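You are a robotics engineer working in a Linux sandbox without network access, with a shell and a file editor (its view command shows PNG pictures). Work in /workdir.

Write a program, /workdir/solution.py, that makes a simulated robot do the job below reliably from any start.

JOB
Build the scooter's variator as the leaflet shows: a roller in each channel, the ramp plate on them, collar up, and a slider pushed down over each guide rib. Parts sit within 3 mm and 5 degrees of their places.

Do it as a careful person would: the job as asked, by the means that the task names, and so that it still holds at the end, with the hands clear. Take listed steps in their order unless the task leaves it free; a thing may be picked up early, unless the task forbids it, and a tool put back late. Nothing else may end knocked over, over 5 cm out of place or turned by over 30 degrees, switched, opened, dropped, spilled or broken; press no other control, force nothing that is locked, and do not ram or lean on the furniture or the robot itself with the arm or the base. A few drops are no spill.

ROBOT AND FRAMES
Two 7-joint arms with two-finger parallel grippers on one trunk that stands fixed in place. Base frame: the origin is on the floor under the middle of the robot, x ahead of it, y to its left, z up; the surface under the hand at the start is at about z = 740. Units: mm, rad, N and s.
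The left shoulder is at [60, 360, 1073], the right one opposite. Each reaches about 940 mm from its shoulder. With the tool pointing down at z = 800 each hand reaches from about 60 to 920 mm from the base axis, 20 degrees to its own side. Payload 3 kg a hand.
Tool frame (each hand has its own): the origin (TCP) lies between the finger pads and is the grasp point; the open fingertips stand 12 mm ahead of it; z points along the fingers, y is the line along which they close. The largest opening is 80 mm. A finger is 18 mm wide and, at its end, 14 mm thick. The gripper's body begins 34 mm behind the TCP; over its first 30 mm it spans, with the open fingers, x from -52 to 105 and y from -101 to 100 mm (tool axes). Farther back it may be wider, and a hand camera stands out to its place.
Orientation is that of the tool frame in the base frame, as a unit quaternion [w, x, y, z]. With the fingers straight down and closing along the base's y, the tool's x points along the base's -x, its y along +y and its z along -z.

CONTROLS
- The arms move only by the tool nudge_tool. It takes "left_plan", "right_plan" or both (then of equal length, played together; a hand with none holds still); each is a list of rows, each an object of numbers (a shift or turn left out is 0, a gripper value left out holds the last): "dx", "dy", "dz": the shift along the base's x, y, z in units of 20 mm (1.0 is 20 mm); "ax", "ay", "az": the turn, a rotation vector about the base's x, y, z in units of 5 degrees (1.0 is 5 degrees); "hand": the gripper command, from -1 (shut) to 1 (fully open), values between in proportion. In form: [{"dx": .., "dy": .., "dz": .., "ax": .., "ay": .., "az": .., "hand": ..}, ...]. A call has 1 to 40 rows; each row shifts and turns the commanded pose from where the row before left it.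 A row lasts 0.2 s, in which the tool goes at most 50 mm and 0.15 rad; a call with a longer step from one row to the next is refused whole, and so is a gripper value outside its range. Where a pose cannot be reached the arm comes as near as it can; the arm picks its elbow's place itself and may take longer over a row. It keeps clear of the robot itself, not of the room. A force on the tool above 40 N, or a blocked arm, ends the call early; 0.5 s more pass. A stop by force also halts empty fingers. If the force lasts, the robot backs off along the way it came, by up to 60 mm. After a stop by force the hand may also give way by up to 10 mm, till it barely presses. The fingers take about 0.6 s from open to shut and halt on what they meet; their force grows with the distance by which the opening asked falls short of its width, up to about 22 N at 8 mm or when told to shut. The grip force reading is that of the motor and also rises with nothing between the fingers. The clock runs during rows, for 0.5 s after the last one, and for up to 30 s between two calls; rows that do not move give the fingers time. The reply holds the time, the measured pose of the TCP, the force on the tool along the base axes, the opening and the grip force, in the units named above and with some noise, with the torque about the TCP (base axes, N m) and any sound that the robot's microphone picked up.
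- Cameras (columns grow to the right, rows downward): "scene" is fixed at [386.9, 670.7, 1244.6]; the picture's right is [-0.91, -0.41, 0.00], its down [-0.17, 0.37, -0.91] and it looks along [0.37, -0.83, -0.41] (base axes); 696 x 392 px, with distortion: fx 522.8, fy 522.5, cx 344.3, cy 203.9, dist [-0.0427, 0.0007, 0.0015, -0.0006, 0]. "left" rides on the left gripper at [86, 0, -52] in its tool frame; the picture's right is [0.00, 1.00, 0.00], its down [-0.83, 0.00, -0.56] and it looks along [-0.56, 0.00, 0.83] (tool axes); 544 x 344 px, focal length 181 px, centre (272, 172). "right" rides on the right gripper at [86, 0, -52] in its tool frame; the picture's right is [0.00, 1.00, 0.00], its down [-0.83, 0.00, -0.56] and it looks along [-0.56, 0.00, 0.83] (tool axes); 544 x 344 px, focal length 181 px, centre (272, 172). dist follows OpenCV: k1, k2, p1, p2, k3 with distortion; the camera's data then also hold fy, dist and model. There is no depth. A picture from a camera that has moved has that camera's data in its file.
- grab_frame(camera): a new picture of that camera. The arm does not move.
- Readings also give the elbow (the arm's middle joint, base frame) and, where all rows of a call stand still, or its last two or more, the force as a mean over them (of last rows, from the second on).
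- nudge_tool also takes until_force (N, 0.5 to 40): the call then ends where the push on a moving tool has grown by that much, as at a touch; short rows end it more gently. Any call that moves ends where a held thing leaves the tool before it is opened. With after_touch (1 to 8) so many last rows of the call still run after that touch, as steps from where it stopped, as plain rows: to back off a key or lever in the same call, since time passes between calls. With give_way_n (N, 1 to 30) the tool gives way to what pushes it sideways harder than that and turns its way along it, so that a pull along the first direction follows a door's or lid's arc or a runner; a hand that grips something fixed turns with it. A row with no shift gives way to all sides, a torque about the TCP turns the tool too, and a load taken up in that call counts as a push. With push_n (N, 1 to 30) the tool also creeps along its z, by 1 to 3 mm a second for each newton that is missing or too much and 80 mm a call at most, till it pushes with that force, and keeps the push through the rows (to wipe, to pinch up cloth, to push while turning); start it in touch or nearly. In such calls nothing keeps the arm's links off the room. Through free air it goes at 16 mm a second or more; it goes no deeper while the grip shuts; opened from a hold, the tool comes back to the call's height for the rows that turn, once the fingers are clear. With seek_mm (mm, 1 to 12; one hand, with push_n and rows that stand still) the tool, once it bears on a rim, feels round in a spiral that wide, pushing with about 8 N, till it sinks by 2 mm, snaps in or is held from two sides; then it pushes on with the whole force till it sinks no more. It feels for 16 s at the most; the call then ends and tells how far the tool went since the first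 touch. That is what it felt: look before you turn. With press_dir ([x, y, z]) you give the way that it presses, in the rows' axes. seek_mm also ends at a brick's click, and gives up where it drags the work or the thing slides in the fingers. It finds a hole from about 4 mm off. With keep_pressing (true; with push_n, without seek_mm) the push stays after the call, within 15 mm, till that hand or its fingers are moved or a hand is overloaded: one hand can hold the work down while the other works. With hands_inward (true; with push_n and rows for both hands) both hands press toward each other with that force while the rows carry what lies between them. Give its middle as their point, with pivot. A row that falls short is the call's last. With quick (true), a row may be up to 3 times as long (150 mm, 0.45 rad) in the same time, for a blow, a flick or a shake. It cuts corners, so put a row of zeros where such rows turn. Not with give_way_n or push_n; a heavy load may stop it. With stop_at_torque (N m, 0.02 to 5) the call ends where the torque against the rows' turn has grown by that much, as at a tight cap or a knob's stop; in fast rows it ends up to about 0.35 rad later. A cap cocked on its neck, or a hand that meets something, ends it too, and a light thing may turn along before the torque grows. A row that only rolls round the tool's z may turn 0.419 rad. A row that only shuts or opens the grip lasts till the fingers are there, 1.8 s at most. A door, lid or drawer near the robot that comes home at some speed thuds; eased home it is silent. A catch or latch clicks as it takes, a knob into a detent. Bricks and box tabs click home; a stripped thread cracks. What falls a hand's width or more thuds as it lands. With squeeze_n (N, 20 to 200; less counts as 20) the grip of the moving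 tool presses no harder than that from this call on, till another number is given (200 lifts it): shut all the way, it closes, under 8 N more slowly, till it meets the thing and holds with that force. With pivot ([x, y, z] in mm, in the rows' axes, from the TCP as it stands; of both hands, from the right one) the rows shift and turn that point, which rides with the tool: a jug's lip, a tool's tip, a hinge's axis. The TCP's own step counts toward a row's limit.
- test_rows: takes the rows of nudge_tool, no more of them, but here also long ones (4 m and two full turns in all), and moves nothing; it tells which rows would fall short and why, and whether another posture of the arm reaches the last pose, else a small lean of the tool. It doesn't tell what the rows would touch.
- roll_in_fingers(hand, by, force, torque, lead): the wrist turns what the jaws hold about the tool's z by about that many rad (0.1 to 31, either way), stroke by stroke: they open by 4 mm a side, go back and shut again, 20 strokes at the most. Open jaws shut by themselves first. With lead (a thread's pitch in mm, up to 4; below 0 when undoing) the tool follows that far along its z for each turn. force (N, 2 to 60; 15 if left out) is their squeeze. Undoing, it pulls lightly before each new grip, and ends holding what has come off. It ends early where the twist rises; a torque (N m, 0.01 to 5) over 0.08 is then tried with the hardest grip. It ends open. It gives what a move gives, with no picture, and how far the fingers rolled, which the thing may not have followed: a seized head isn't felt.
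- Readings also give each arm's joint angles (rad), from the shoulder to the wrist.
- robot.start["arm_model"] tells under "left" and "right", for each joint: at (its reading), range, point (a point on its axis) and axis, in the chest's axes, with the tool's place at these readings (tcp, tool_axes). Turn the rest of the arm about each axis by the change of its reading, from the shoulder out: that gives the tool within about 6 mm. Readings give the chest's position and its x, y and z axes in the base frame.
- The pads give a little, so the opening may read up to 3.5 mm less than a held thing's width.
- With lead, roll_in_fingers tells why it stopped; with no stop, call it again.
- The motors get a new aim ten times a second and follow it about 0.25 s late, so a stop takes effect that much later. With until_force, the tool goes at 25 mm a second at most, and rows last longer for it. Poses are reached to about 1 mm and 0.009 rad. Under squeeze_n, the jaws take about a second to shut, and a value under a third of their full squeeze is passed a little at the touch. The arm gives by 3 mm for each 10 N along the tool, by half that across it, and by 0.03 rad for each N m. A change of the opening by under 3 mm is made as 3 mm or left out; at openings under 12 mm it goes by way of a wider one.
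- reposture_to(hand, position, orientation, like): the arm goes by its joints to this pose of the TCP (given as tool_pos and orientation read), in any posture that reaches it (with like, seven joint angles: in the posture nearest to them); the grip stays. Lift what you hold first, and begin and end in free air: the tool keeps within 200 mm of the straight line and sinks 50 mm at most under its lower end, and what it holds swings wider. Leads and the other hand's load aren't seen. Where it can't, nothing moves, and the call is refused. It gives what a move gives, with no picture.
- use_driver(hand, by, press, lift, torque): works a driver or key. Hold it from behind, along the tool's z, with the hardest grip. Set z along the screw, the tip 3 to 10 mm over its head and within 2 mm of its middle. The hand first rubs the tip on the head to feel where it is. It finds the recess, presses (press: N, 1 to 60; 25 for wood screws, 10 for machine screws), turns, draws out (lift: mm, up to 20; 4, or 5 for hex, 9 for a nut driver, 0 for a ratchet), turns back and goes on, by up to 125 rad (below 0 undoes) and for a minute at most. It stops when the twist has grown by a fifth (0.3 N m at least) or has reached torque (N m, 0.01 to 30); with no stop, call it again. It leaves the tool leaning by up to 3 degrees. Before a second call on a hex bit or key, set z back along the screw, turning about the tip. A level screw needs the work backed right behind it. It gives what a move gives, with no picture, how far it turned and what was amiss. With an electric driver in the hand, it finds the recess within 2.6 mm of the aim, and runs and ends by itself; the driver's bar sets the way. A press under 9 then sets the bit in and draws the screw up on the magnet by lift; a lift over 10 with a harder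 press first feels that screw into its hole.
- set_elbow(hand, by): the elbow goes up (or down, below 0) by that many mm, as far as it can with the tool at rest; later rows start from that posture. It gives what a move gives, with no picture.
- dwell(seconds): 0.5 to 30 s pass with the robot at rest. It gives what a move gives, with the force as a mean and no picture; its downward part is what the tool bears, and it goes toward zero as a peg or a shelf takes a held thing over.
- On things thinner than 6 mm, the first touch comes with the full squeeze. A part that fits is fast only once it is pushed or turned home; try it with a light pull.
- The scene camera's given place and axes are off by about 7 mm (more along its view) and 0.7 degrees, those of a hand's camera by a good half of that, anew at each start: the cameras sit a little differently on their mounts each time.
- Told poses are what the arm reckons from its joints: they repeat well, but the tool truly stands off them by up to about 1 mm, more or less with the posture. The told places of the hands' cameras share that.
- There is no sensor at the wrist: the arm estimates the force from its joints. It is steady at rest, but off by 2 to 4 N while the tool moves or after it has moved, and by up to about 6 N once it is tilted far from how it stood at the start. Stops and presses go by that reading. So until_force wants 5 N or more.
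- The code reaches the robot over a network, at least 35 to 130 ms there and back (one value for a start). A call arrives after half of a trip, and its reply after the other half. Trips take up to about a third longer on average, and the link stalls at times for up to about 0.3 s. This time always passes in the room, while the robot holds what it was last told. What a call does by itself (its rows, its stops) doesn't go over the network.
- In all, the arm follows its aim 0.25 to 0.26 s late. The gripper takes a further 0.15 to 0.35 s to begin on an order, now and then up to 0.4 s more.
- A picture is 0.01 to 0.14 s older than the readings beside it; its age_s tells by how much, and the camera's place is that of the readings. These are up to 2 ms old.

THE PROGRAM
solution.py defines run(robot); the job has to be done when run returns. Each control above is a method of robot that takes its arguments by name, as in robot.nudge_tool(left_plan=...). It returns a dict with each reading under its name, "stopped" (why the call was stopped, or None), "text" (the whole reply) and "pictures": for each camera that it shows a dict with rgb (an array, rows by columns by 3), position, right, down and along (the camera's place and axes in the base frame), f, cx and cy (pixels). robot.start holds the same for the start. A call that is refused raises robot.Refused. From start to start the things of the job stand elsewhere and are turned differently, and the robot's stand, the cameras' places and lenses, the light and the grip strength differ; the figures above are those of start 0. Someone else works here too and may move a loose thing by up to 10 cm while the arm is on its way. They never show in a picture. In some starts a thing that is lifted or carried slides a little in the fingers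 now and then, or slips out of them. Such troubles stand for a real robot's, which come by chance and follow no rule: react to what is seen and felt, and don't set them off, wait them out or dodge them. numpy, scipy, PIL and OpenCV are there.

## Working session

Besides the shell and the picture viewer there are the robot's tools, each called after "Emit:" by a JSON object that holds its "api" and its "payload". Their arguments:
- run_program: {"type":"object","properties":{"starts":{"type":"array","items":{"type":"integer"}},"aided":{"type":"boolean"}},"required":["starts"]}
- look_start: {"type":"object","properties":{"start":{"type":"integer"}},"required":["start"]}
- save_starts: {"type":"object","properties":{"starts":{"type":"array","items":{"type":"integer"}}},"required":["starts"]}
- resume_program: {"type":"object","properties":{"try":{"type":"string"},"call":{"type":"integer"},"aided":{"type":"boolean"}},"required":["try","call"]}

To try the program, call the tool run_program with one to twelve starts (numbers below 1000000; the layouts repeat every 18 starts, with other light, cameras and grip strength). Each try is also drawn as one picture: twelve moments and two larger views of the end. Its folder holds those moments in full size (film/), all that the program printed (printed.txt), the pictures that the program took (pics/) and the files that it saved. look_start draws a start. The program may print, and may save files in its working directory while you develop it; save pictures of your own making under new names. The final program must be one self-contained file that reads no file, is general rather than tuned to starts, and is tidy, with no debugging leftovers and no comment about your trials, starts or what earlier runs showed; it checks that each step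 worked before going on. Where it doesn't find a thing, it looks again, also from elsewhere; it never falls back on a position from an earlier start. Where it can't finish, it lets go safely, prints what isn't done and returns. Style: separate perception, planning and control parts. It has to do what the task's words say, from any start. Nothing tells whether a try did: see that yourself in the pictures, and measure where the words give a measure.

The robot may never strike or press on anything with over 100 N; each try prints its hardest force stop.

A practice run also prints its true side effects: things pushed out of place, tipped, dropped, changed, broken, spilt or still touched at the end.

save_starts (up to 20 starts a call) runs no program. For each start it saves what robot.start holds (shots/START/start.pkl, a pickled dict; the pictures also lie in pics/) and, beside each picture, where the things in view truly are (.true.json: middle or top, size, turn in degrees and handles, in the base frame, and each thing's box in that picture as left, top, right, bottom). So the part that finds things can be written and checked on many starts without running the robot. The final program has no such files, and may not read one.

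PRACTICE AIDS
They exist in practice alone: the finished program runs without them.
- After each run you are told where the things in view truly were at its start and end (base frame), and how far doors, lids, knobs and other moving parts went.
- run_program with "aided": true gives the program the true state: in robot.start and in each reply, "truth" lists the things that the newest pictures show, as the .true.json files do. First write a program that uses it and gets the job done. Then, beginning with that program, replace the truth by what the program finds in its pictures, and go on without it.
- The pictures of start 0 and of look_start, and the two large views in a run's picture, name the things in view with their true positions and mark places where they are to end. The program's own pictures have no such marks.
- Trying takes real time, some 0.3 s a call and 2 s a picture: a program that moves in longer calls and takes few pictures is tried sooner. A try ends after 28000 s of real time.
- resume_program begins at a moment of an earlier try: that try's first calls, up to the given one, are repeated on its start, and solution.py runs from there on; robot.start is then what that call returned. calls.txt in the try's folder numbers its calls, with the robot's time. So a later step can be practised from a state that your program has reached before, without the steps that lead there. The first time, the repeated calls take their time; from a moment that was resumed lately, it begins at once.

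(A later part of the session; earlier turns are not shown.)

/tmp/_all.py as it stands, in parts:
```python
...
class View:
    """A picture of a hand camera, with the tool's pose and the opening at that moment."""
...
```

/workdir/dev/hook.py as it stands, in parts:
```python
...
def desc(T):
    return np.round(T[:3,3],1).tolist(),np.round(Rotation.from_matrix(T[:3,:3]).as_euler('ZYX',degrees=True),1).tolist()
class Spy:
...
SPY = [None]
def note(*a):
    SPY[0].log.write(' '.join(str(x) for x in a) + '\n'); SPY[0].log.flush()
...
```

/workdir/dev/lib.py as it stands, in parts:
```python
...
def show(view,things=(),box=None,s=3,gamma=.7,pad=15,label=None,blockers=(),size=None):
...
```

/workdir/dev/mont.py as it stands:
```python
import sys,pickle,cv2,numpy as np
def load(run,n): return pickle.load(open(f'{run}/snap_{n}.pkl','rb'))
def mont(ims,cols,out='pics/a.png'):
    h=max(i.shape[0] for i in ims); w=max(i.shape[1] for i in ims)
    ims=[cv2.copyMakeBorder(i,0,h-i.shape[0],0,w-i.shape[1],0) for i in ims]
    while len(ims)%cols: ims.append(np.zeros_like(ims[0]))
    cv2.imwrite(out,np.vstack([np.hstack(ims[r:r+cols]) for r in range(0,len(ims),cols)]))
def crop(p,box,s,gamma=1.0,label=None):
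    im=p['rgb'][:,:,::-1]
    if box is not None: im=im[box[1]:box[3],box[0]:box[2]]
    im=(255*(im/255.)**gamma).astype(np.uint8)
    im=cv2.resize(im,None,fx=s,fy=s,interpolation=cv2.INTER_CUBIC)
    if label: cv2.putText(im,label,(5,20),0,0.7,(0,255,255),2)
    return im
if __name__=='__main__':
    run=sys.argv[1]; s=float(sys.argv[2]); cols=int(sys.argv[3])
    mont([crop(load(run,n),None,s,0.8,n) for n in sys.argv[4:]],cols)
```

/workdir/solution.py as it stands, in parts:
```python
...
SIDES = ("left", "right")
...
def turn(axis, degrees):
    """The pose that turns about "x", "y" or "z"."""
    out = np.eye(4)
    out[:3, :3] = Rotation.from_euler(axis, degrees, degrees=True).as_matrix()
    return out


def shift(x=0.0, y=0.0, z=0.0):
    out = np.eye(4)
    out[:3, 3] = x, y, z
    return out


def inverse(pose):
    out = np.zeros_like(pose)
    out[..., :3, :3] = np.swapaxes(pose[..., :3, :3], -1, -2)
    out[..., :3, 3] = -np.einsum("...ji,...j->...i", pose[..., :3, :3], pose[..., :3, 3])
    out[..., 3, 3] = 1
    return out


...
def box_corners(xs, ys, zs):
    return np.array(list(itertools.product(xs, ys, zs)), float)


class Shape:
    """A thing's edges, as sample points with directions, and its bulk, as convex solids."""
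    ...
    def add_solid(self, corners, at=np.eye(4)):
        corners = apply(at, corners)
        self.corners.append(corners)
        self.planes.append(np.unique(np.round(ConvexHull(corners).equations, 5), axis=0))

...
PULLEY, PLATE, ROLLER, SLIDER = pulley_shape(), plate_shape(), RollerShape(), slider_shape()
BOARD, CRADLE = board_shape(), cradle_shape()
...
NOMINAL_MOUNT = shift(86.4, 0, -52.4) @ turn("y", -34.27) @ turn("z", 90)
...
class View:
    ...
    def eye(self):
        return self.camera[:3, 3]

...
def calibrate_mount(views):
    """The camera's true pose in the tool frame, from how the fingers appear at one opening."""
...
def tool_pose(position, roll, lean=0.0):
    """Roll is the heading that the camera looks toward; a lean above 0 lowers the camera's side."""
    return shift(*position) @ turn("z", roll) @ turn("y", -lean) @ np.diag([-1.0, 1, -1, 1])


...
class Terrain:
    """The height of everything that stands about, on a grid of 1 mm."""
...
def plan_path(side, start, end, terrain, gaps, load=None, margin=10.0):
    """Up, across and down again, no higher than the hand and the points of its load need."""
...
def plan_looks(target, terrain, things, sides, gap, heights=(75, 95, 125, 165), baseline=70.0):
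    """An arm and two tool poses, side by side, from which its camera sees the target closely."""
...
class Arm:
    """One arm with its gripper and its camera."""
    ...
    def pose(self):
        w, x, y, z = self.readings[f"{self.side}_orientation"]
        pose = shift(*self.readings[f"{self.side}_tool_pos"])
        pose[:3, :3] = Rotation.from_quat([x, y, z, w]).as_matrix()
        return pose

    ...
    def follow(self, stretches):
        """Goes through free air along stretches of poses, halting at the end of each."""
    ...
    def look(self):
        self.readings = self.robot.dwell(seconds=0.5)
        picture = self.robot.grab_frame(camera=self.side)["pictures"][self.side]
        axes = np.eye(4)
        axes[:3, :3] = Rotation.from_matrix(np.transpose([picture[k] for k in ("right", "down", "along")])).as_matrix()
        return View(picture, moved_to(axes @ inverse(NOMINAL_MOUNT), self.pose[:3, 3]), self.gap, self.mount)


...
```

Emit:
{"api": "run_program", "payload": {"starts": [0], "aided": true}}

```text
start 0: the program ran to its end; ended at 301 s after 230 calls; force stops 0; side effects: none; picture: runs/008_start0/film.png
truly, at the start (base frame, mm): roller weight middle [799.0, 155.0, 768.0], turned -90.0 degrees; roller weight middle [799.0, 100.0, 768.0], turned -90.0 degrees; roller weight middle [799.0, 45.0, 768.0], turned -90.0 degrees; roller weight middle [719.0, 155.0, 768.0], turned -90.0 degrees; roller weight middle [719.0, 100.0, 768.0], turned -90.0 degrees; roller weight middle [719.0, 45.0, 768.0], turned -90.0 degrees; ramp plate middle [804.0, -215.0, 771.0], turned -50.0 degrees; guide slider middle [762.0, 84.0, 762.0], turned 179.0 degrees; guide slider middle [860.0, -117.0, 762.0], turned 4.0 degrees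; guide slider middle [620.0, -4.0, 762.0], turned -111.0 degrees; variator pulley middle [769.0, -50.0, 799.0], turned -90.0 degrees; variator board middle [744.0, -50.0, 780.0], turned -90.0 degrees
truly, at the end (base frame, mm): roller weight middle [746.0, -37.0, 798.0], turned -31.0 degrees; roller weight middle [799.0, 100.0, 768.0], turned -90.0 degrees; roller weight middle [791.0, -64.0, 798.0], turned -31.0 degrees; roller weight middle [791.0, -37.0, 798.0], turned -150.0 degrees; roller weight middle [769.0, -25.0, 798.0], turned -89.0 degrees; ramp plate middle [769.0, -50.0, 814.0], turned -90.0 degrees; guide slider middle [762.0, 84.0, 762.0], turned 179.0 degrees; guide slider middle [860.0, -117.0, 762.0], turned 4.0 degrees; guide slider middle [731.0, -50.0, 810.0], turned 180.0 degrees
```

```bash
cd /workdir; cut -c1-190 runs/008_start0/trace.txt | awk '/== roller 3/,/== roller 5/' ; echo ...; grep -v '#' runs/008_start0/trace.txt | cut -c1-160 | awk '/== roller 5/,/== plate/';  cut -c1-220 runs/008_start0/trace.txt | awk '/== plate/,0'; head -30 runs/008_start0/trace.txt | grep -v '#'
```

```text
== roller 3 2 ('left', 6.426485621853159, ([-3.0, 0.0, 14.0], [180.0, 0.0, 180.0]))
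  #23 t32.4 r n13 d[-230.0, -180.0, 160.0]   -> [448.8, -330.6, 999.2] F[-0.9, -0.4, 2.4] gap 40.1 0.1  
  #24 t36.5 l n17 d[349.0, -279.6, -193.7]   -> [799.4, 51.1, 806.3] F[1.2, 0.1, -1.2] gap 40.1 0.1  
  #25 t38.1 l n3 d[0.0, 0.0, 0.0] [20.0]  -> [798.2, 51.0, 806.4] F[0.5, 1.5, -1.5] gap 19.9 0.1  
  #27 look left [798.2  51.  806.4] roll -90 lean 10 F [ 0.5  1.7 -1.5] gap 19.9
found roller ([799.2, 45.3, 768.1], [92.1, -0.0, -0.0]) 0.72
  #28 t40.7 l n4 d[0.1, 0.3, -12.9]   -> [799.0, 51.1, 793.1] F[1.6, 1.3, -3.1] gap 19.9 0.1  
  #29 t41.7 l n2 d[0.0, 0.0, 0.0]   -> [799.0, 51.1, 793.2] F[1.6, 1.3, -3.0] gap 19.9 0.2  
  #30 t43.5 l n6 d[0.0, 0.0, -12.0]  {'until_force': 8} -> [799.0, 50.8, 781.3] F[1.2, -0.3, -2.6] gap 19.9 0.1  
  #31 t45.1 l n3 d[0.0, 0.0, 0.0] [0.0]  -> [798.9, 50.7, 781.3] F[1.1, -0.4, -2.4] gap 13.4 21.8  
held ([-3.1, 0.2, 13.9], [180.0, 0.1, -180.0]) planned ([-3.0, -0.0, 14.0], [180.0, 0.0, 180.0])
  #32 t47.0 l n7 d[0.0, 0.0, 30.0]   -> [799.0, 50.8, 811.5] F[1.3, 1.5, -2.6] gap 13.4 22.5  
  #34 look left [799.   50.7 811.3] roll -88 lean 10 F [ 1.3  1.5 -2.7] gap 13.4
in hand ([-3.3, -0.4, 13.8], [-179.1, -0.0, -179.6]) 0.54
  #35 t52.1 l n16 d[-11.9, -110.8, 30.2]   -> [787.0, -60.2, 841.6] F[2.0, -0.3, -2.0] gap 13.4 21.3  
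  #37 look left [787.  -60.1 841.5] roll -30 lean 15 F [ 2.1 -0.3 -1.9] gap 13.4
pulley ([769.1, -49.9, 754.4], [-180.0, 0.0, 0.0]) 0.66
in hand ([-3.7, 0.2, 13.9], [179.4, 0.0, -178.4]) 0.93
  #38 t54.9 l n5 d[0.1, -0.2, -19.9]   -> [787.0, -59.9, 821.1] F[4.1, -1.4, -0.1] gap 13.4 21.5  
  #39 t55.9 l n2 d[0.2, -0.3, 0.4]   -> [787.6, -60.7, 822.4] F[4.0, 0.1, -0.4] gap 13.4 21.9  
  #41 look left [787.5 -60.8 822.2] roll -30 lean 15 F [ 3.7 -0.3 -0.4] gap 13.4
pulley ([769.1, -50.0, 754.8], [-179.9, 0.0, 0.0]) 0.59
in hand ([-3.7, 1.4, 13.9], [179.2, 0.0, -178.2]) 0.38
  #42 t58.1 l n2 d[-0.1, 0.2, -0.0]   -> [787.5, -60.7, 822.2] F[3.9, -0.3, -0.4] gap 13.4 22.0  
  #43 t60.1 l n7 d[0.0, 0.0, -5.0]   -> [787.3, -60.7, 817.1] F[3.6, 0.3, -3.2] gap 13.4 21.9  
miss [-0.13 -0.16  0.03]
  #44 t61.6 l n3 d[0.0, 0.0, 0.0] [20.0]  -> [787.4, -60.7, 817.2] F[3.6, 0.4, -3.0] gap 20.4 0.1  
  #45 t63.6 l n7 d[0.0, 0.0, 30.0]   -> [787.3, -60.0, 846.6] F[0.8, -0.4, -3.4] gap 20.4 0.1  
  #47 look left [787.3 -60.  846.5] roll -30 lean 15 F [ 0.9 -0.3 -3.4] gap 20.4
seated ([-0.3, 0.2, -0.4], [0.6, -0.0, 0.3]) 0.95
== roller 4 1 None
== roller 5 5 ('left', 4.684889290222462, ([-5.0, 0.0, 13.0], [0.0, 0.0, 180.0]))
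...
== roller 5 5 ('left', 4.684889290222462, ([-5.0, 0.0, 13.0], [0.0, 0.0, 180.0]))
found roller ([798.8, 155.0, 768.0], [90.4, -0.0, -0.0]) 0.74
held ([4.7, -0.3, 13.3], [0.1, 0.2, 180.0]) planned ([5.0, 0.0, 13.0], [0.0, 0.0, 180.0])
in hand ([4.8, 0.2, 13.2], [-2.3, -0.0, 177.8]) 0.83
pulley ([769.5, -50.1, 754.7], [-179.8, 0.0, 0.0]) 0.68
in hand ([5.0, 0.4, 13.3], [-0.9, -0.0, 178.1]) 0.67
pulley ([769.7, -50.2, 754.6], [-179.8, 0.0, 0.0]) 0.67
in hand ([5.2, 0.3, 13.0], [-0.9, -0.0, 177.8]) 0.71
miss [-0.36  0.45 -0.14]
seated ([-0.6, -0.2, -1.0], [-0.1, -0.0, -0.9]) 0.86
== roller 2 0 ('right', 9.350596710022494, ([6.5, 0.0, 15.0], [180.0, 0.0, 180.0]))
found roller ([719.2, 154.0, 768.3], [88.9, -0.0, 0.0]) 0.77
held ([6.5, -0.7, 15.8], [-179.9, -0.0, 179.9]) planned ([6.5, -0.0, 15.0], [180.0, 0.0, 180.0])
in hand ([8.3, 0.2, 15.7], [177.6, 0.1, -177.6]) 0.49
pulley ([768.8, -50.3, 754.3], [-179.7, 0.0, 0.0]) 0.71
in hand ([6.6, 0.0, 15.8], [179.9, -0.0, 179.2]) 0.69
pulley ([769.0, -50.4, 754.6], [-179.7, 0.0, 0.0]) 0.69
in hand ([7.1, -0.0, 15.6], [-179.3, -0.0, -179.7]) 0.58
miss [ 0.64 -0.07 -0.74]
seated ([-0.3, 0.3, -0.4], [3.0, -0.0, 0.9]) 0.75
== roller 1 3 ('right', 8.380408880253306, ([5.0, 0.0, 16.0], [0.0, 0.0, 180.0]))
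found roller ([718.2, 99.2, 768.2], [93.6, 0.0, 0.0]) 0.77
held ([-5.2, -0.2, 16.8], [0.1, -0.1, -180.0]) planned ([-5.0, -0.0, 16.0], [0.0, 0.0, 180.0])
in hand ([-6.7, 0.2, 16.7], [1.2, 0.0, 178.2]) 0.78
pulley ([769.0, -50.6, 754.4], [-179.8, 0.0, 0.0]) 0.67
in hand ([-5.3, 0.1, 16.7], [0.2, 0.0, 179.3]) 0.4
pulley ([769.0, -50.6, 754.6], [-179.8, 0.0, 0.0]) 0.63
in hand ([-6.4, 0.1, 16.8], [0.8, 0.0, 178.7]) 0.44
miss [ 0.95  0.14 -0.32]
seated ([1.3, 0.5, -2.7], [0.6, 0.0, -0.8]) 0.82
== roller 0 4 ('right', 7.611820808001408, ([-5.0, 0.0, 16.0], [180.0, 0.0, 180.0]))
found roller ([718.3, 44.9, 768.1], [93.0, 0.0, 0.0]) 0.68
held ([-5.4, -0.1, 16.9], [-180.0, 0.2, -180.0]) planned ([-5.0, -0.0, 16.0], [180.0, 0.0, 180.0])
in hand ([-6.3, 0.5, 17.0], [179.2, 0.0, -177.5]) 0.85
pulley ([769.1, -50.7, 754.9], [-179.8, 0.0, 0.0]) 0.65
in hand ([-6.1, -0.3, 16.9], [-179.1, -0.0, -179.2]) 0.47
pulley ([768.9, -50.9, 754.8], [-179.8, 0.0, 0.0]) 0.58
in hand ([-8.4, 0.7, 16.8], [179.3, 0.0, -179.8]) 0.55
miss [ 0.43 -0.09 -0.19]
seated ([-0.3, 0.4, -0.0], [-0.6, 0.0, 0.3]) 0.87
== plate
== plate
right 1.8750001343709557 ([0.0, 0.0, 18.0], [-165.0, 0.0, -180.0])
  #168 t220.8 r n13 d[35.1, -185.4, -43.4]   -> [803.7, -215.1, 808.6] F[0.0, -0.4, 1.9] gap 19.9 0.2  
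  #169 t222.4 r n3 d[0.0, 0.0, 0.0] [34.1]  -> [803.6, -215.1, 808.7] F[-0.1, -0.4, 1.9] gap 34.1 0.1  
  #171 look right [ 803.6 -215.1  808.7] roll 115 lean -0 F [-0.1 -0.3  1.9] gap 34.1
found plate ([804.0, -215.3, 764.0], [100.1, 0.0, 0.0]) 0.81
  #172 t225.0 r n4 d[-0.0, -0.3, -13.0]   -> [803.3, -214.6, 795.7] F[1.6, -0.6, 1.4] gap 34.1 0.1  
  #173 t225.9 r n2 d[0.0, 0.0, 0.0]   -> [803.4, -214.7, 795.8] F[1.6, -0.5, 1.4] gap 34.1 0.0  
  #174 t226.9 r n2 d[0.3, -0.4, -1.1]   -> [804.2, -216.0, 794.2] F[0.6, -0.9, 1.2] gap 34.1 0.1  
  #175 t228.7 r n6 d[0.0, 0.0, -12.0]  {'until_force': 8} -> [804.2, -215.9, 783.0] F[0.9, -0.2, 1.1] gap 34.1 0.1  
  #176 t230.3 r n3 d[0.0, 0.0, 0.0] [0.0]  -> [804.3, -215.5, 782.0] F[2.1, -0.5, 1.0] gap 26.9 22.1  
held ([-0.3, 0.2, 18.0], [-165.0, -0.0, -180.0]) planned ([-0.0, -0.0, 18.0], [-165.0, 0.0, -180.0])
  #177 t232.3 r n7 d[0.0, 0.0, 30.0]   -> [804.4, -216.0, 812.7] F[2.5, -1.0, 0.4] gap 26.9 22.2  
  #179 look right [ 804.3 -216.   812.6] roll 115 lean -0 F [ 2.2 -1.  -0.1] gap 26.9
in hand ([-0.7, -0.1, 17.8], [-165.0, 0.4, -179.7]) 0.68
  #180 t237.0 r n14 d[-35.5, 164.6, 59.5]   -> [768.1, -50.9, 871.9] F[-1.0, -0.6, 1.4] gap 26.9 22.3  
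  #182 look right [768.1 -50.9 871.9] roll 76 lean -0 F [-1.  -0.6  1.4] gap 26.9
pulley ([769.1, -50.9, 754.3], [-179.8, 0.0, 0.0]) 0.58
in hand ([-0.6, 0.0, 17.8], [-165.2, 0.1, -179.8]) 0.57
  #183 t240.1 r n6 d[0.2, 0.1, -28.5]   -> [768.5, -50.8, 843.5] F[0.7, -0.6, -0.4] gap 26.9 22.0  
  #184 t241.1 r n2 d[0.3, -0.2, -0.9]   -> [768.7, -50.8, 842.2] F[0.6, -0.7, -0.4] gap 26.9 21.8  
  #186 look right [768.7 -50.8 842.3] roll 76 lean -0 F [ 0.6 -0.7 -0.4] gap 26.9
  #187 t244.4 r n8 d[0.0, 0.0, -13.0]  {'until_force': 8} -> [768.9, -50.8, 828.9] F[0.2, -0.5, -1.0] gap 26.9 21.8  
  #188 t247.3 r n13 d[0.0, 0.0, -8.0]  {'until_force': 6} -> [769.1, -50.6, 824.7] F[-0.2, -1.9, 1.8] gap 26.9 21.8 stopped in row 11 (right hand): the force on the tool changed by as much as was asked; the commanded pos
miss [-0.53  0.02  0.26]
  #190 look right [769.2 -50.6 824.8] roll 76 lean -0 F [-0.2 -1.8  1.6] gap 26.9
  #191 t249.9 r n3 d[0.0, 0.0, 0.0] [40.0]  -> [769.2, -50.6, 824.8] F[-0.1, -1.8, 1.3] gap 39.8 0.1  
  #192 t251.8 r n7 d[0.0, 0.0, 30.0]   -> [769.1, -50.4, 854.6] F[0.4, -1.5, 1.1] gap 39.8 0.1  
  #194 look right [769.1 -50.3 854.6] roll 75 lean -0 F [ 0.4 -1.5  1.1] gap 39.8
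seated ([-0.2, -0.5, 52.7], [-119.6, 0.4, 0.1]) 0.77
== slider 0 ('right', 3.6694880642627625, ([1.5, 0.0, 15.7], [0.0, 7.5, 180.0]))
  #195 t256.2 r n12 d[-149.6, 45.2, -51.5]   -> [619.1, -5.6, 803.0] F[0.3, -0.4, 0.9] gap 39.8 0.1  
  #196 t257.8 r n3 d[0.0, 0.0, 0.0] [23.0]  -> [619.2, -5.6, 803.0] F[0.5, -0.2, 0.9] gap 22.8 0.1  
  #198 look right [619.2  -5.6 803. ] roll 69 lean 7 F [ 0.5 -0.2  0.9] gap 22.8
found slider ([620.5, -4.1, 762.4], [-110.8, 0.0, 0.0]) 0.84
  #199 t260.4 r n4 d[0.5, -0.1, -13.1]   -> [620.3, -5.6, 789.5] F[0.8, -1.8, 2.1] gap 22.8 0.1  
  #200 t261.3 r n2 d[0.0, 0.0, 0.0]   -> [620.3, -5.6, 789.6] F[0.8, -1.9, 2.2] gap 22.8 0.0  
  #201 t263.1 r n6 d[0.0, 0.0, -12.0]  {'until_force': 8} -> [619.9, -5.4, 778.0] F[1.7, -1.6, 1.6] gap 22.8 0.0  
  #202 t264.7 r n3 d[0.0, 0.0, 0.0] [0.0]  -> [620.0, -5.5, 778.0] F[1.7, -1.4, 1.6] gap 16.6 21.4  
held ([0.6, 0.0, 15.6], [-0.2, 7.5, -179.9]) planned ([0.6, 0.0, 15.7], [0.0, 7.5, 180.0])
  #203 t266.7 r n7 d[0.0, 0.0, 30.0]   -> [620.0, -5.6, 807.8] F[0.2, -0.2, 0.9] gap 16.6 22.3  
  #205 look right [620.   -5.7 807.6] roll 69 lean 7 F [ 0.3 -0.2  0.9] gap 16.6
in hand ([-0.3, 0.0, 15.5], [0.5, 6.6, -179.8]) 0.68
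  #206 t271.1 r n11 d[109.3, -45.5, 57.5]   -> [729.8, -51.3, 866.1] F[-1.0, -0.2, -0.1] gap 16.6 21.9  
  #208 look right [729.8 -51.3 866. ] roll 0 lean 7 F [-1.  -0.3 -0.2] gap 16.6
pulley ([768.6, -50.3, 754.5], [-179.7, 0.0, 0.0]) 0.71
  #209 t273.7 r n4 d[2.0, 0.5, -17.8]   -> [731.7, -50.1, 848.6] F[-1.4, -0.4, 0.6] gap 16.6 21.7  
  #211 look right [731.7 -50.1 848.6] roll 0 lean 7 F [-1.4 -0.4  0.7] gap 16.6
  #212 t277.2 r n9 d[0.0, 0.0, -11.0]  {'until_force': 8} -> [732.1, -50.1, 837.2] F[1.3, -0.3, 1.1] gap 16.6 22.3  
  #213 t278.6 r n4 d[-2.2, -0.0, -0.0]   -> [729.4, -50.5, 837.1] F[1.0, 0.9, 1.7] gap 16.6 22.6  
  #215 look right [729.4 -50.5 837.1] roll 0 lean 7 F [1.  0.9 1.8] gap 16.6
  #216 t281.1 r n4 d[0.0, 0.0, -2.0]   -> [729.6, -50.3, 834.5] F[0.8, 0.9, 1.5] gap 16.6 21.2  
miss [-0.77 -0.26  8.72]
  #217 t282.5 r n4 d[0.0, 0.0, -2.0]   -> [729.4, -50.6, 832.3] F[0.4, 0.8, 1.2] gap 16.6 22.1  
miss [-0.57  0.04  6.52]
  #218 t283.9 r n4 d[0.0, 0.0, -2.0]   -> [729.5, -50.5, 831.1] F[0.1, 0.4, 1.5] gap 16.6 21.9  
miss [-0.67 -0.06  5.32]
  #219 t285.3 r n4 d[0.0, 0.0, -2.0]   -> [729.5, -50.5, 828.9] F[0.1, 0.8, 2.0] gap 16.6 22.2  
miss [-0.67 -0.06  3.12]
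  #220 t286.6 r n4 d[0.0, 0.0, -2.0]   -> [729.6, -50.5, 826.7] F[-0.2, 0.3, 2.2] gap 16.6 22.4  
miss [-0.77 -0.06  0.92]
  #221 t288.0 r n4 d[0.0, 0.0, -2.0]   -> [729.6, -50.3, 825.1] F[-0.1, 0.0, 3.1] gap 16.6 21.8  
miss [-0.77 -0.26 -0.68]
  #222 t289.4 r n4 d[0.0, 0.0, -2.0]   -> [730.0, -50.0, 824.8] F[-1.5, -0.6, 7.6] gap 16.6 21.3  
miss [-1.23 -0.56 -0.97]
  #223 t290.8 r n4 d[0.0, 0.0, -2.0]   -> [729.8, -50.1, 824.5] F[-2.1, -1.9, 8.9] gap 16.6 21.7  
miss [-1.09 -0.46 -1.27]
  #225 look right [729.9 -50.  824.5] roll 0 lean 8 F [-2.  -1.9  8.8] gap 16.6
  #226 t294.4 r n3 d[0.0, 0.0, 0.0] [25.0]  -> [729.7, -50.1, 825.1] F[-0.2, -0.6, 1.9] gap 25.4 0.2  
  #227 t296.4 r n7 d[0.0, 0.0, 30.0]   -> [729.6, -50.2, 849.8] F[0.0, 0.1, -0.2] gap 25.4 0.1  
  #229 look right [729.7 -50.2 849.7] roll 0 lean 8 F [ 0.   0.1 -0.3] gap 25.4
seated ([-0.4, -0.4, 0.4], [-0.2, 1.5, 0.1]) 0.55
== slider 2 None
== slider 1 None
  #230 t301.4 r n15 d[-279.1, -279.5, 149.2]   -> [450.4, -329.8, 999.8] F[-0.1, -0.8, 0.1] gap 25.4 0.1  
mount ([4.3, -2.7, 2.5], [-0.1, -0.1, 0.0]) 0.845752107135692
pulley ([769.8, -50.1, 754.7], [-179.9, 0.0, -0.0]) 0.753324174802387
mount ([2.1, -0.7, -1.7], [0.5, 0.2, -0.0]) 0.8323060250059306
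pulley ([769.0, -49.6, 754.2], [179.9, 0.0, 0.0]) 0.7423305176494011
== roller 3 2 ('left', 6.426485621853159, ([-3.0, 0.0, 14.0], [180.0, 0.0, 180.0]))
found roller ([799.2, 45.3, 768.1], [92.1, -0.0, -0.0]) 0.72
```

View /workdir/runs/008_start0/film.png

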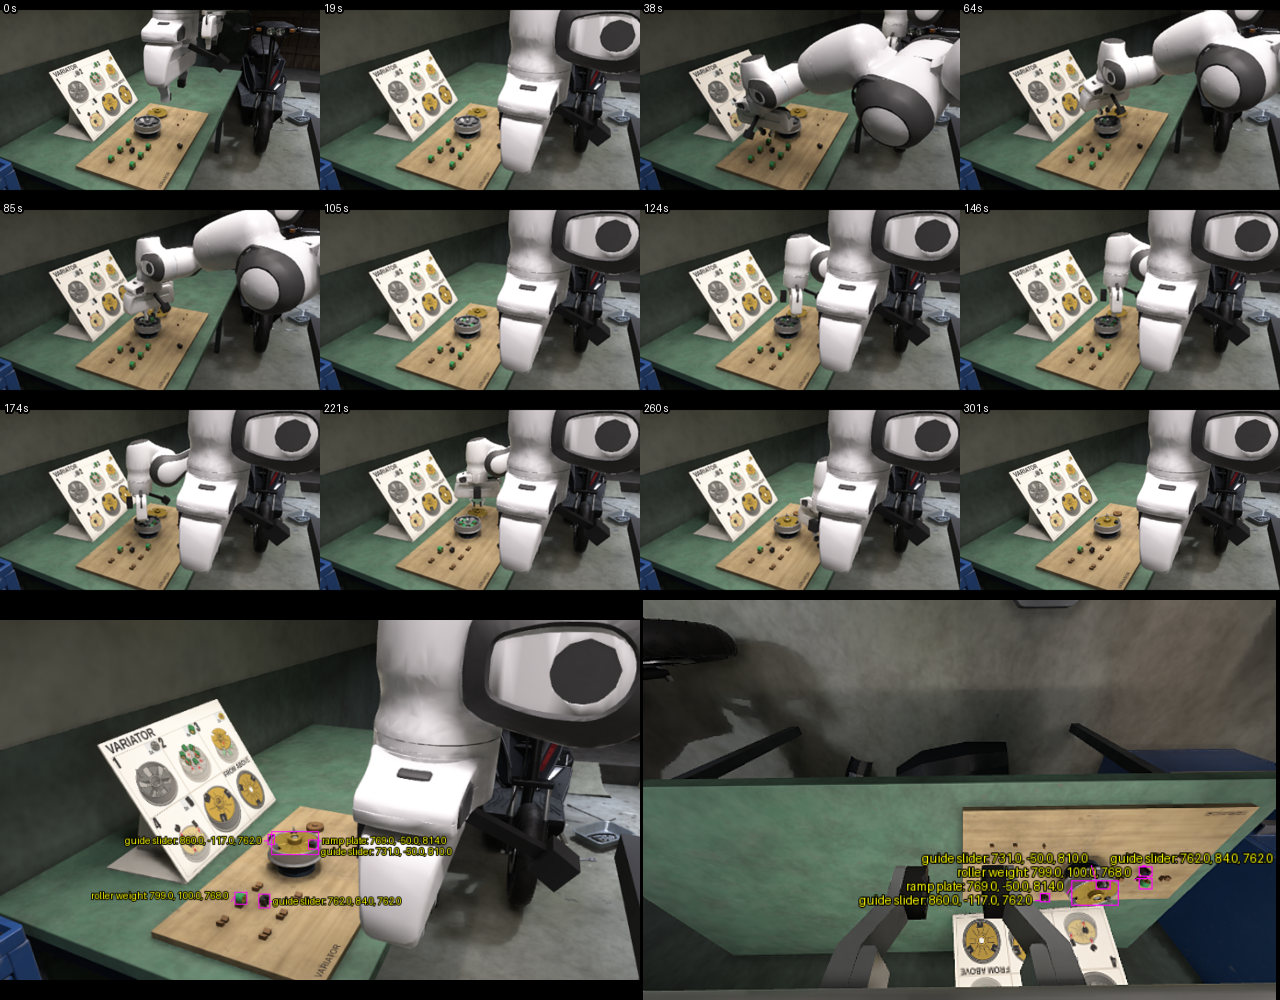

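```bash
cd /workdir; cat >> dev/lib.py <<'EOF'
def rundir(r): return glob.glob(f'/workdir/runs/{int(r):03d}_*')[0]
def lv(r,n,mount=None):
    p=pickle.load(open(f'{rundir(r)}/view_{int(n):03d}.pkl','rb'))
    p['rgb']=cv2.imdecode(p['png'],1)
    v=View(p,p['tool'],p['gap'],p['mount'] if mount is None else mount); v.side=p['side']; v.truth=p['truth']; v.n=int(n)
    return v
def ids(r): return sorted(int(f[-7:-4]) if f[-8]=='_' else int(f[-8:-4]) for f in glob.glob(f'{rundir(r)}/view_*.pkl'))
EOF
cat > dev/v.py <<'EOF'
from lib import *
r=sys.argv[1]; box=eval(sys.argv[2]); s=float(sys.argv[3]); cols=int(sys.argv[4])
mont([show(lv(r,n),[],box,s,label=n,gamma=.8) for n in sys.argv[5:]],cols,'/workdir/pics/a.png')
EOF
cd dev; python3 -c "
from lib import *
print(ids(8))"; python3 v.py 8 "[172,70,372,270]" 2.2 4 27 34 41 47 160 167 171 182 186 194 198 205 211 215 225 229
```

```text
[5, 8, 11, 16, 19, 22, 27, 34, 37, 41, 47, 51, 58, 61, 68, 74, 79, 86, 89, 99, 109, 113, 120, 123, 129, 137, 141, 149, 152, 157, 167, 171, 179, 182, 186, 190, 194, 198, 205, 208, 211, 215, 225, 229]Traceback (most recent call last):
  File "/workdir/dev/v.py", line 3, in <module>
    mont([show(lv(r,n),[],box,s,label=n,gamma=.8) for n in sys.argv[5:]],cols,'/workdir/pics/a.png')
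               ~~^^^^^
  File "/workdir/dev/lib.py", line 35, in lv
    p=pickle.load(open(f'{rundir(r)}/view_{int(n):03d}.pkl','rb'))
                  ~~~~^^^^^^^^^^^^^^^^^^^^^^^^^^^^^^^^^^^^^^^^^^^
FileNotFoundError: [Errno 2] No such file or directory: '/workdir/runs/008_start0/view_160.pkl'
```

```bash
cd /workdir/dev; python3 v.py 8 "[172,90,372,290]" 1.9 4 27 34 41 47 157 167 171 182 186 194 198 205 211 215 225 229
```

```text
(no output)
```

View /workdir/pics/a.png

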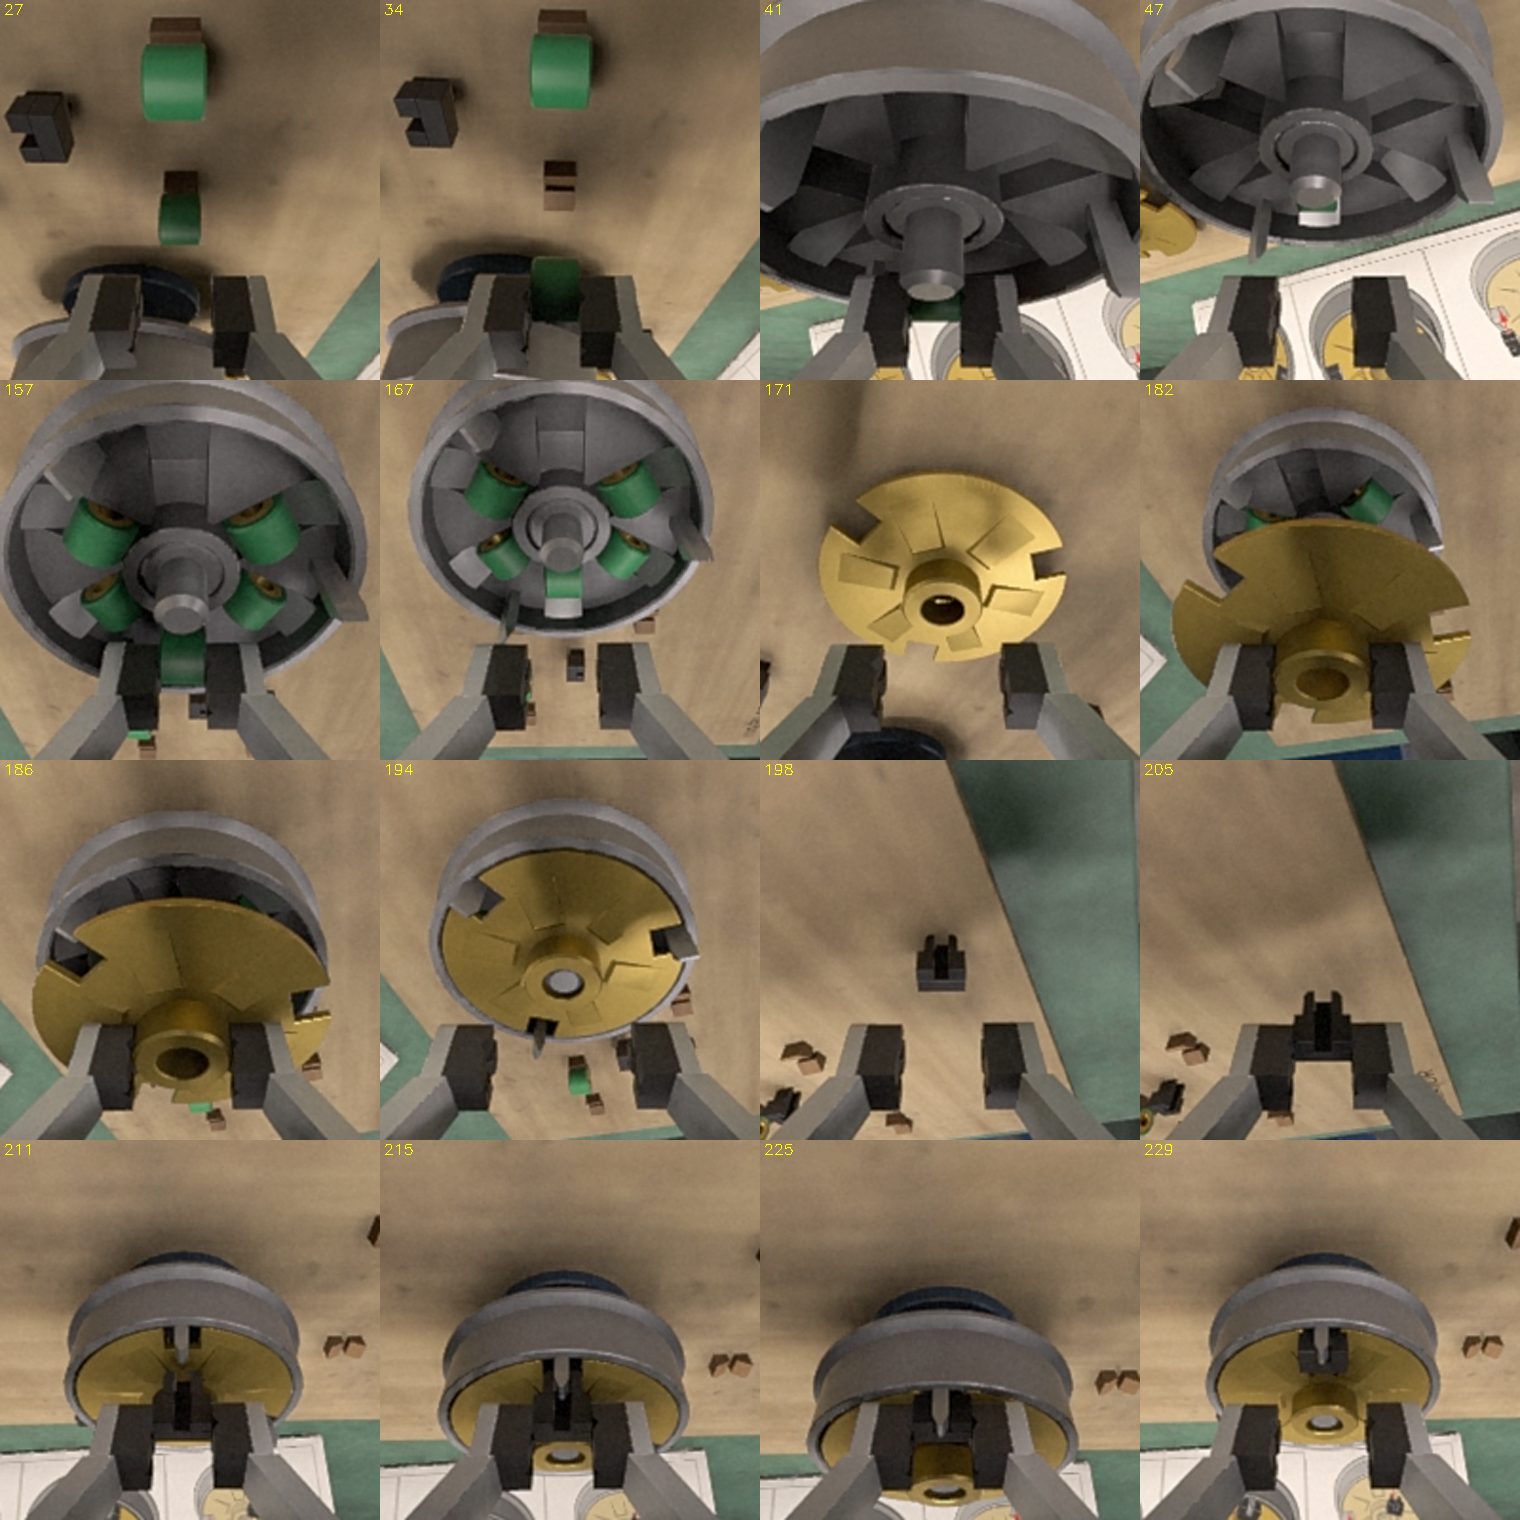

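```bash
cd /workdir; python3 - <<'EOF'
import json,glob
out={}
for s in range(18):
    T={}
    for f in glob.glob(f'shots/{s}/pics/*.true.json'):
        for t in json.load(open(f))['things']:
            T[(t['name'],tuple(t['centre']))]=t
    out[s]=dict(yp=[t['centre'][1] for t in T.values() if 'board' in t['name']][0],sl=[(t['centre'],t['yaw'],t['tilt'],t['size']) for t in T.values() if 'slider' in t['name']])
    print(s,out[s])
json.dump(out,open('dev/layouts.json','w'))
EOF
cat > dev/e8.py <<'EOF'
BENCH=Shape(10); BENCH.add_solid(box_corners((545,1300),(-900,900),(700,740)))
LEAF=Shape(10); LEAF.add_solid(np.vstack([box_corners((935,1200),(-500,500),[740]),box_corners((1130,1200),(-500,500),[1010])]))
def run(robot):
    robot=SPY[0]=Spy(robot)
    arms={s:Arm(robot,s) for s in SIDES}
    truth={}
    def learn(tr):
        for t in tr: truth[(t['name'],round(t['centre'][0]/5),round(t['centre'][1]/5))]=t
    learn(robot.start['truth'])
    yp=[t['centre'][1] for t in truth.values() if 'board' in t['name']][0]
    P=shift(769,yp,754)@turn('z',180)
    R=[shift(x,yp+y,768)@turn('z',90) for x in (719,799) for y in (95,150,205)]
    things=[(PULLEY,P),(PLATE,shift(804,yp-165,764))]+[(ROLLER,r) for r in R]
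    ter=Terrain([(BENCH,np.eye(4)),(LEAF,np.eye(4)),(BOARD,shift(744,yp,754)@turn('z',90))]+things)
    def travel(arm,goal):
        for o in arms.values():
            if o is not arm and o.pose[0,3]>460: o.follow(plan_path(o.side,o.aim,tool_pose((440,300*(1 if o.side=='left' else -1),1060),0),ter,[o.gap]))
        arm.follow(plan_path(arm.side,arm.aim,goal,ter,[arm.gap]))
    def at(side,eye,roll,lean):
        travel(arms[side],tool_pose(eye,roll,lean)@shift(*-NOMINAL_MOUNT[:3,3])); v=arms[side].look(); learn(robot.truth); return v
    V={s:[] for s in SIDES}
    V['left'].append(at('left',(600,170,1060),0,-15))
    V['right'].append(at('right',(600,-170,1060),0,-15))
    for side in ('right','left'):
        for x,roll,lean in ((634,0,-20),(830,180,-25)):
            for y in (-190,0,190):
                if (yp+y>=0)==(side=='left'): V[side].append(at(side,(x,yp+y,950),roll,lean))
    for s,a in arms.items():
        a.mount,sup=calibrate_mount(V[s]); note('mount',s,desc(inverse(NOMINAL_MOUNT)@a.mount),sup)
    S=[t for t in truth.values() if 'slider' in t['name']]
    ter=Terrain([(SLIDER,shift(*t['centre'])) for t in S],ter)
    for t in S:
        side,pair=plan_looks(np.array(t['centre']),ter,things,{'left':0,'right':0},80)
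        note('slider',t)
        for p in pair:
            travel(arms[side],p); arms[side].look()
    pickle.dump((list(truth.values()),{s:a.mount for s,a in arms.items()}),open('state.pkl','wb'))
EOF
cat src/[0-7]*.py dev/hook.py dev/e8.py > solution.py; python3 -c "import solution"
```

```text
0 {'yp': -50.0, 'sl': [([762.0, 84.0, 762.0], 179.0, 0, [12.0, 17.0, 17.0]), ([860.0, -117.0, 762.0], 4.0, 0, [12.0, 17.0, 17.0]), ([620.0, -4.0, 762.0], -111.0, 0, [12.0, 17.0, 17.0])]}
1 {'yp': 0.0, 'sl': [([887.0, 160.0, 762.0], -137.0, 0, [12.0, 17.0, 17.0]), ([635.0, -151.0, 762.0], -41.0, 0, [12.0, 17.0, 17.0]), ([693.0, -251.0, 762.0], -14.0, 0, [12.0, 17.0, 17.0])]}
2 {'yp': -50.0, 'sl': [([799.0, -318.0, 762.0], -16.0, 0, [12.0, 17.0, 17.0]), ([760.0, 112.0, 762.0], -16.0, 0, [12.0, 17.0, 17.0]), ([659.0, -213.0, 762.0], -144.0, 0, [12.0, 17.0, 17.0])]}
Traceback (most recent call last):
  File "<stdin>", line 8, in <module>
IndexError: list index out of range
```

Emit:
{"api": "run_program", "payload": {"starts": [5,8], "aided": true}}

```text
start 5: the program crashed; ended at 0 s after 0 calls; force stops 0; side effects: none; picture: runs/009_start5/film.png
truly, at the start (base frame, mm): roller weight middle [799.0, 255.0, 768.0], turned -90.0 degrees; roller weight middle [799.0, 200.0, 768.0], turned -90.0 degrees; roller weight middle [799.0, 145.0, 768.0], turned -90.0 degrees; roller weight middle [719.0, 255.0, 768.0], turned -90.0 degrees; roller weight middle [719.0, 200.0, 768.0], turned -90.0 degrees; roller weight middle [719.0, 145.0, 768.0], turned -90.0 degrees; ramp plate middle [804.0, -115.0, 771.0], turned -50.0 degrees; guide slider middle [618.0, -189.0, 762.0], turned 178.0 degrees; guide slider middle [636.0, 212.0, 762.0], turned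 104.0 degrees; guide slider middle [760.0, -248.0, 746.0], turned 123.0 degrees; variator pulley middle [769.0, 50.0, 799.0], turned -90.0 degrees
truly, at the end (base frame, mm): roller weight middle [799.0, 255.0, 768.0], turned -90.0 degrees; roller weight middle [799.0, 200.0, 768.0], turned -90.0 degrees; roller weight middle [799.0, 145.0, 768.0], turned -90.0 degrees; roller weight middle [719.0, 255.0, 768.0], turned -90.0 degrees; roller weight middle [719.0, 200.0, 768.0], turned -90.0 degrees; roller weight middle [719.0, 145.0, 768.0], turned -90.0 degrees; ramp plate middle [804.0, -115.0, 771.0], turned -50.0 degrees; guide slider middle [618.0, -189.0, 762.0], turned 178.0 degrees; guide slider middle [636.0, 212.0, 762.0], turned 104.0 degrees; guide slider middle [760.0, -248.0, 746.0], turned 123.0 degrees; variator pulley middle [769.0, 50.0, 799.0], turned -90.0 degrees
Traceback (most recent call last):
  File "solution.py", line 926, in run
    yp=[t['centre'][1] for t in truth.values() if 'board' in t['name']][0]
       ~~~~~~~~~~~~~~~~~~~~~~~~~~~~~~~~~~~~~~~~~~~~~~~~~~~~~~~~~~~~~~~~^^^
IndexError: list index out of range

start 8: the program crashed; ended at 0 s after 0 calls; force stops 0; side effects: none; picture: runs/009_start8/film.png
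truly, at the start (base frame, mm): roller weight middle [799.0, 55.0, 768.0], turned -90.0 degrees; roller weight middle [799.0, 0.0, 768.0], turned -90.0 degrees; roller weight middle [799.0, -55.0, 768.0], turned -90.0 degrees; roller weight middle [719.0, 55.0, 768.0], turned -90.0 degrees; roller weight middle [719.0, 0.0, 768.0], turned -90.0 degrees; roller weight middle [719.0, -55.0, 768.0], turned -90.0 degrees; ramp plate middle [804.0, -315.0, 771.0], turned -50.0 degrees; guide slider middle [564.0, -408.0, 748.0], turned 108.0 degrees; guide slider middle [710.0, -410.0, 762.0], turned -64.0 degrees; guide slider middle [670.0, -24.0, 762.0], turned 154.0 degrees
truly, at the end (base frame, mm): roller weight middle [799.0, 55.0, 768.0], turned -90.0 degrees; roller weight middle [799.0, 0.0, 768.0], turned -90.0 degrees; roller weight middle [799.0, -55.0, 768.0], turned -90.0 degrees; roller weight middle [719.0, 55.0, 768.0], turned -90.0 degrees; roller weight middle [719.0, 0.0, 768.0], turned -90.0 degrees; roller weight middle [719.0, -55.0, 768.0], turned -90.0 degrees; ramp plate middle [804.0, -315.0, 771.0], turned -50.0 degrees; guide slider middle [564.0, -408.0, 748.0], turned 108.0 degrees; guide slider middle [710.0, -410.0, 762.0], turned -64.0 degrees; guide slider middle [670.0, -24.0, 762.0], turned 154.0 degrees
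Traceback (most recent call last):
  File "solution.py", line 926, in run
    yp=[t['centre'][1] for t in truth.values() if 'board' in t['name']][0]
       ~~~~~~~~~~~~~~~~~~~~~~~~~~~~~~~~~~~~~~~~~~~~~~~~~~~~~~~~~~~~~~~~^^^
IndexError: list index out of range
```

```bash
cd /workdir; sed -i "s/yp=\[t\['centre'\]\[1\] for t in truth.values() if 'board' in t\['name'\]\]\[0\]/yp=max(t['centre'][1] for t in truth.values() if 'roller' in t['name'])-205/" dev/e8.py; cat src/[0-7]*.py dev/hook.py dev/e8.py > solution.py; wc -l solution.py src/*; python3 -c "import solution"
```

```text
  953 solution.py
   83 src/00_head.py
  219 src/10_shapes.py
  176 src/20_vision.py
  196 src/50_planning.py
  114 src/55_routes.py
   91 src/70_control.py
 1832 total
```

Emit:
{"api": "run_program", "payload": {"starts": [5,8], "aided": true}}

```text
start 5: the program ran to its end; ended at 85 s after 48 calls; force stops 0; side effects: none; picture: runs/010_start5/film.png
truly, at the start (base frame, mm): roller weight middle [799.0, 255.0, 768.0], turned -90.0 degrees; roller weight middle [799.0, 200.0, 768.0], turned -90.0 degrees; roller weight middle [799.0, 145.0, 768.0], turned -90.0 degrees; roller weight middle [719.0, 255.0, 768.0], turned -90.0 degrees; roller weight middle [719.0, 200.0, 768.0], turned -90.0 degrees; roller weight middle [719.0, 145.0, 768.0], turned -90.0 degrees; ramp plate middle [804.0, -115.0, 771.0], turned -50.0 degrees; guide slider middle [618.0, -189.0, 762.0], turned 178.0 degrees; guide slider middle [636.0, 212.0, 762.0], turned 104.0 degrees; guide slider middle [760.0, -248.0, 746.0], turned 123.0 degrees; variator pulley middle [769.0, 50.0, 799.0], turned -90.0 degrees
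truly, at the end (base frame, mm): roller weight middle [799.0, 255.0, 768.0], turned -90.0 degrees; roller weight middle [799.0, 200.0, 768.0], turned -90.0 degrees; roller weight middle [799.0, 145.0, 768.0], turned -90.0 degrees; roller weight middle [719.0, 255.0, 768.0], turned -90.0 degrees; roller weight middle [719.0, 200.0, 768.0], turned -90.0 degrees; roller weight middle [719.0, 145.0, 768.0], turned -90.0 degrees; ramp plate middle [804.0, -115.0, 771.0], turned -50.0 degrees; guide slider middle [618.0, -189.0, 762.0], turned 178.0 degrees; guide slider middle [636.0, 212.0, 762.0], turned 104.0 degrees; guide slider middle [760.0, -248.0, 746.0], turned 123.0 degrees; variator leaflet middle [1057.0, -48.0, 873.0], turned -93.0 degrees; variator pulley middle [769.0, 50.0, 799.0], turned -90.0 degrees; variator board middle [744.0, 50.0, 780.0], turned -90.0 degrees

start 8: the program ran to its end; ended at 76 s after 45 calls; force stops 0; side effects: none; picture: runs/010_start8/film.png
truly, at the start (base frame, mm): roller weight middle [799.0, 55.0, 768.0], turned -90.0 degrees; roller weight middle [799.0, 0.0, 768.0], turned -90.0 degrees; roller weight middle [799.0, -55.0, 768.0], turned -90.0 degrees; roller weight middle [719.0, 55.0, 768.0], turned -90.0 degrees; roller weight middle [719.0, 0.0, 768.0], turned -90.0 degrees; roller weight middle [719.0, -55.0, 768.0], turned -90.0 degrees; ramp plate middle [804.0, -315.0, 771.0], turned -50.0 degrees; guide slider middle [564.0, -408.0, 748.0], turned 108.0 degrees; guide slider middle [710.0, -410.0, 762.0], turned -64.0 degrees; guide slider middle [670.0, -24.0, 762.0], turned 154.0 degrees
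truly, at the end (base frame, mm): roller weight middle [799.0, 55.0, 768.0], turned -90.0 degrees; roller weight middle [799.0, 0.0, 768.0], turned -90.0 degrees; roller weight middle [799.0, -55.0, 768.0], turned -90.0 degrees; roller weight middle [719.0, 55.0, 768.0], turned -90.0 degrees; roller weight middle [719.0, 0.0, 768.0], turned -90.0 degrees; roller weight middle [719.0, -55.0, 768.0], turned -90.0 degrees; guide slider middle [564.0, -408.0, 748.0], turned 108.0 degrees; guide slider middle [670.0, -24.0, 762.0], turned 154.0 degrees; variator board middle [744.0, -150.0, 780.0], turned -90.0 degrees; variator pulley middle [769.0, -150.0, 799.0], turned -90.0 degrees; variator leaflet middle [1053.0, -110.0, 873.0], turned -89.0 degrees
```

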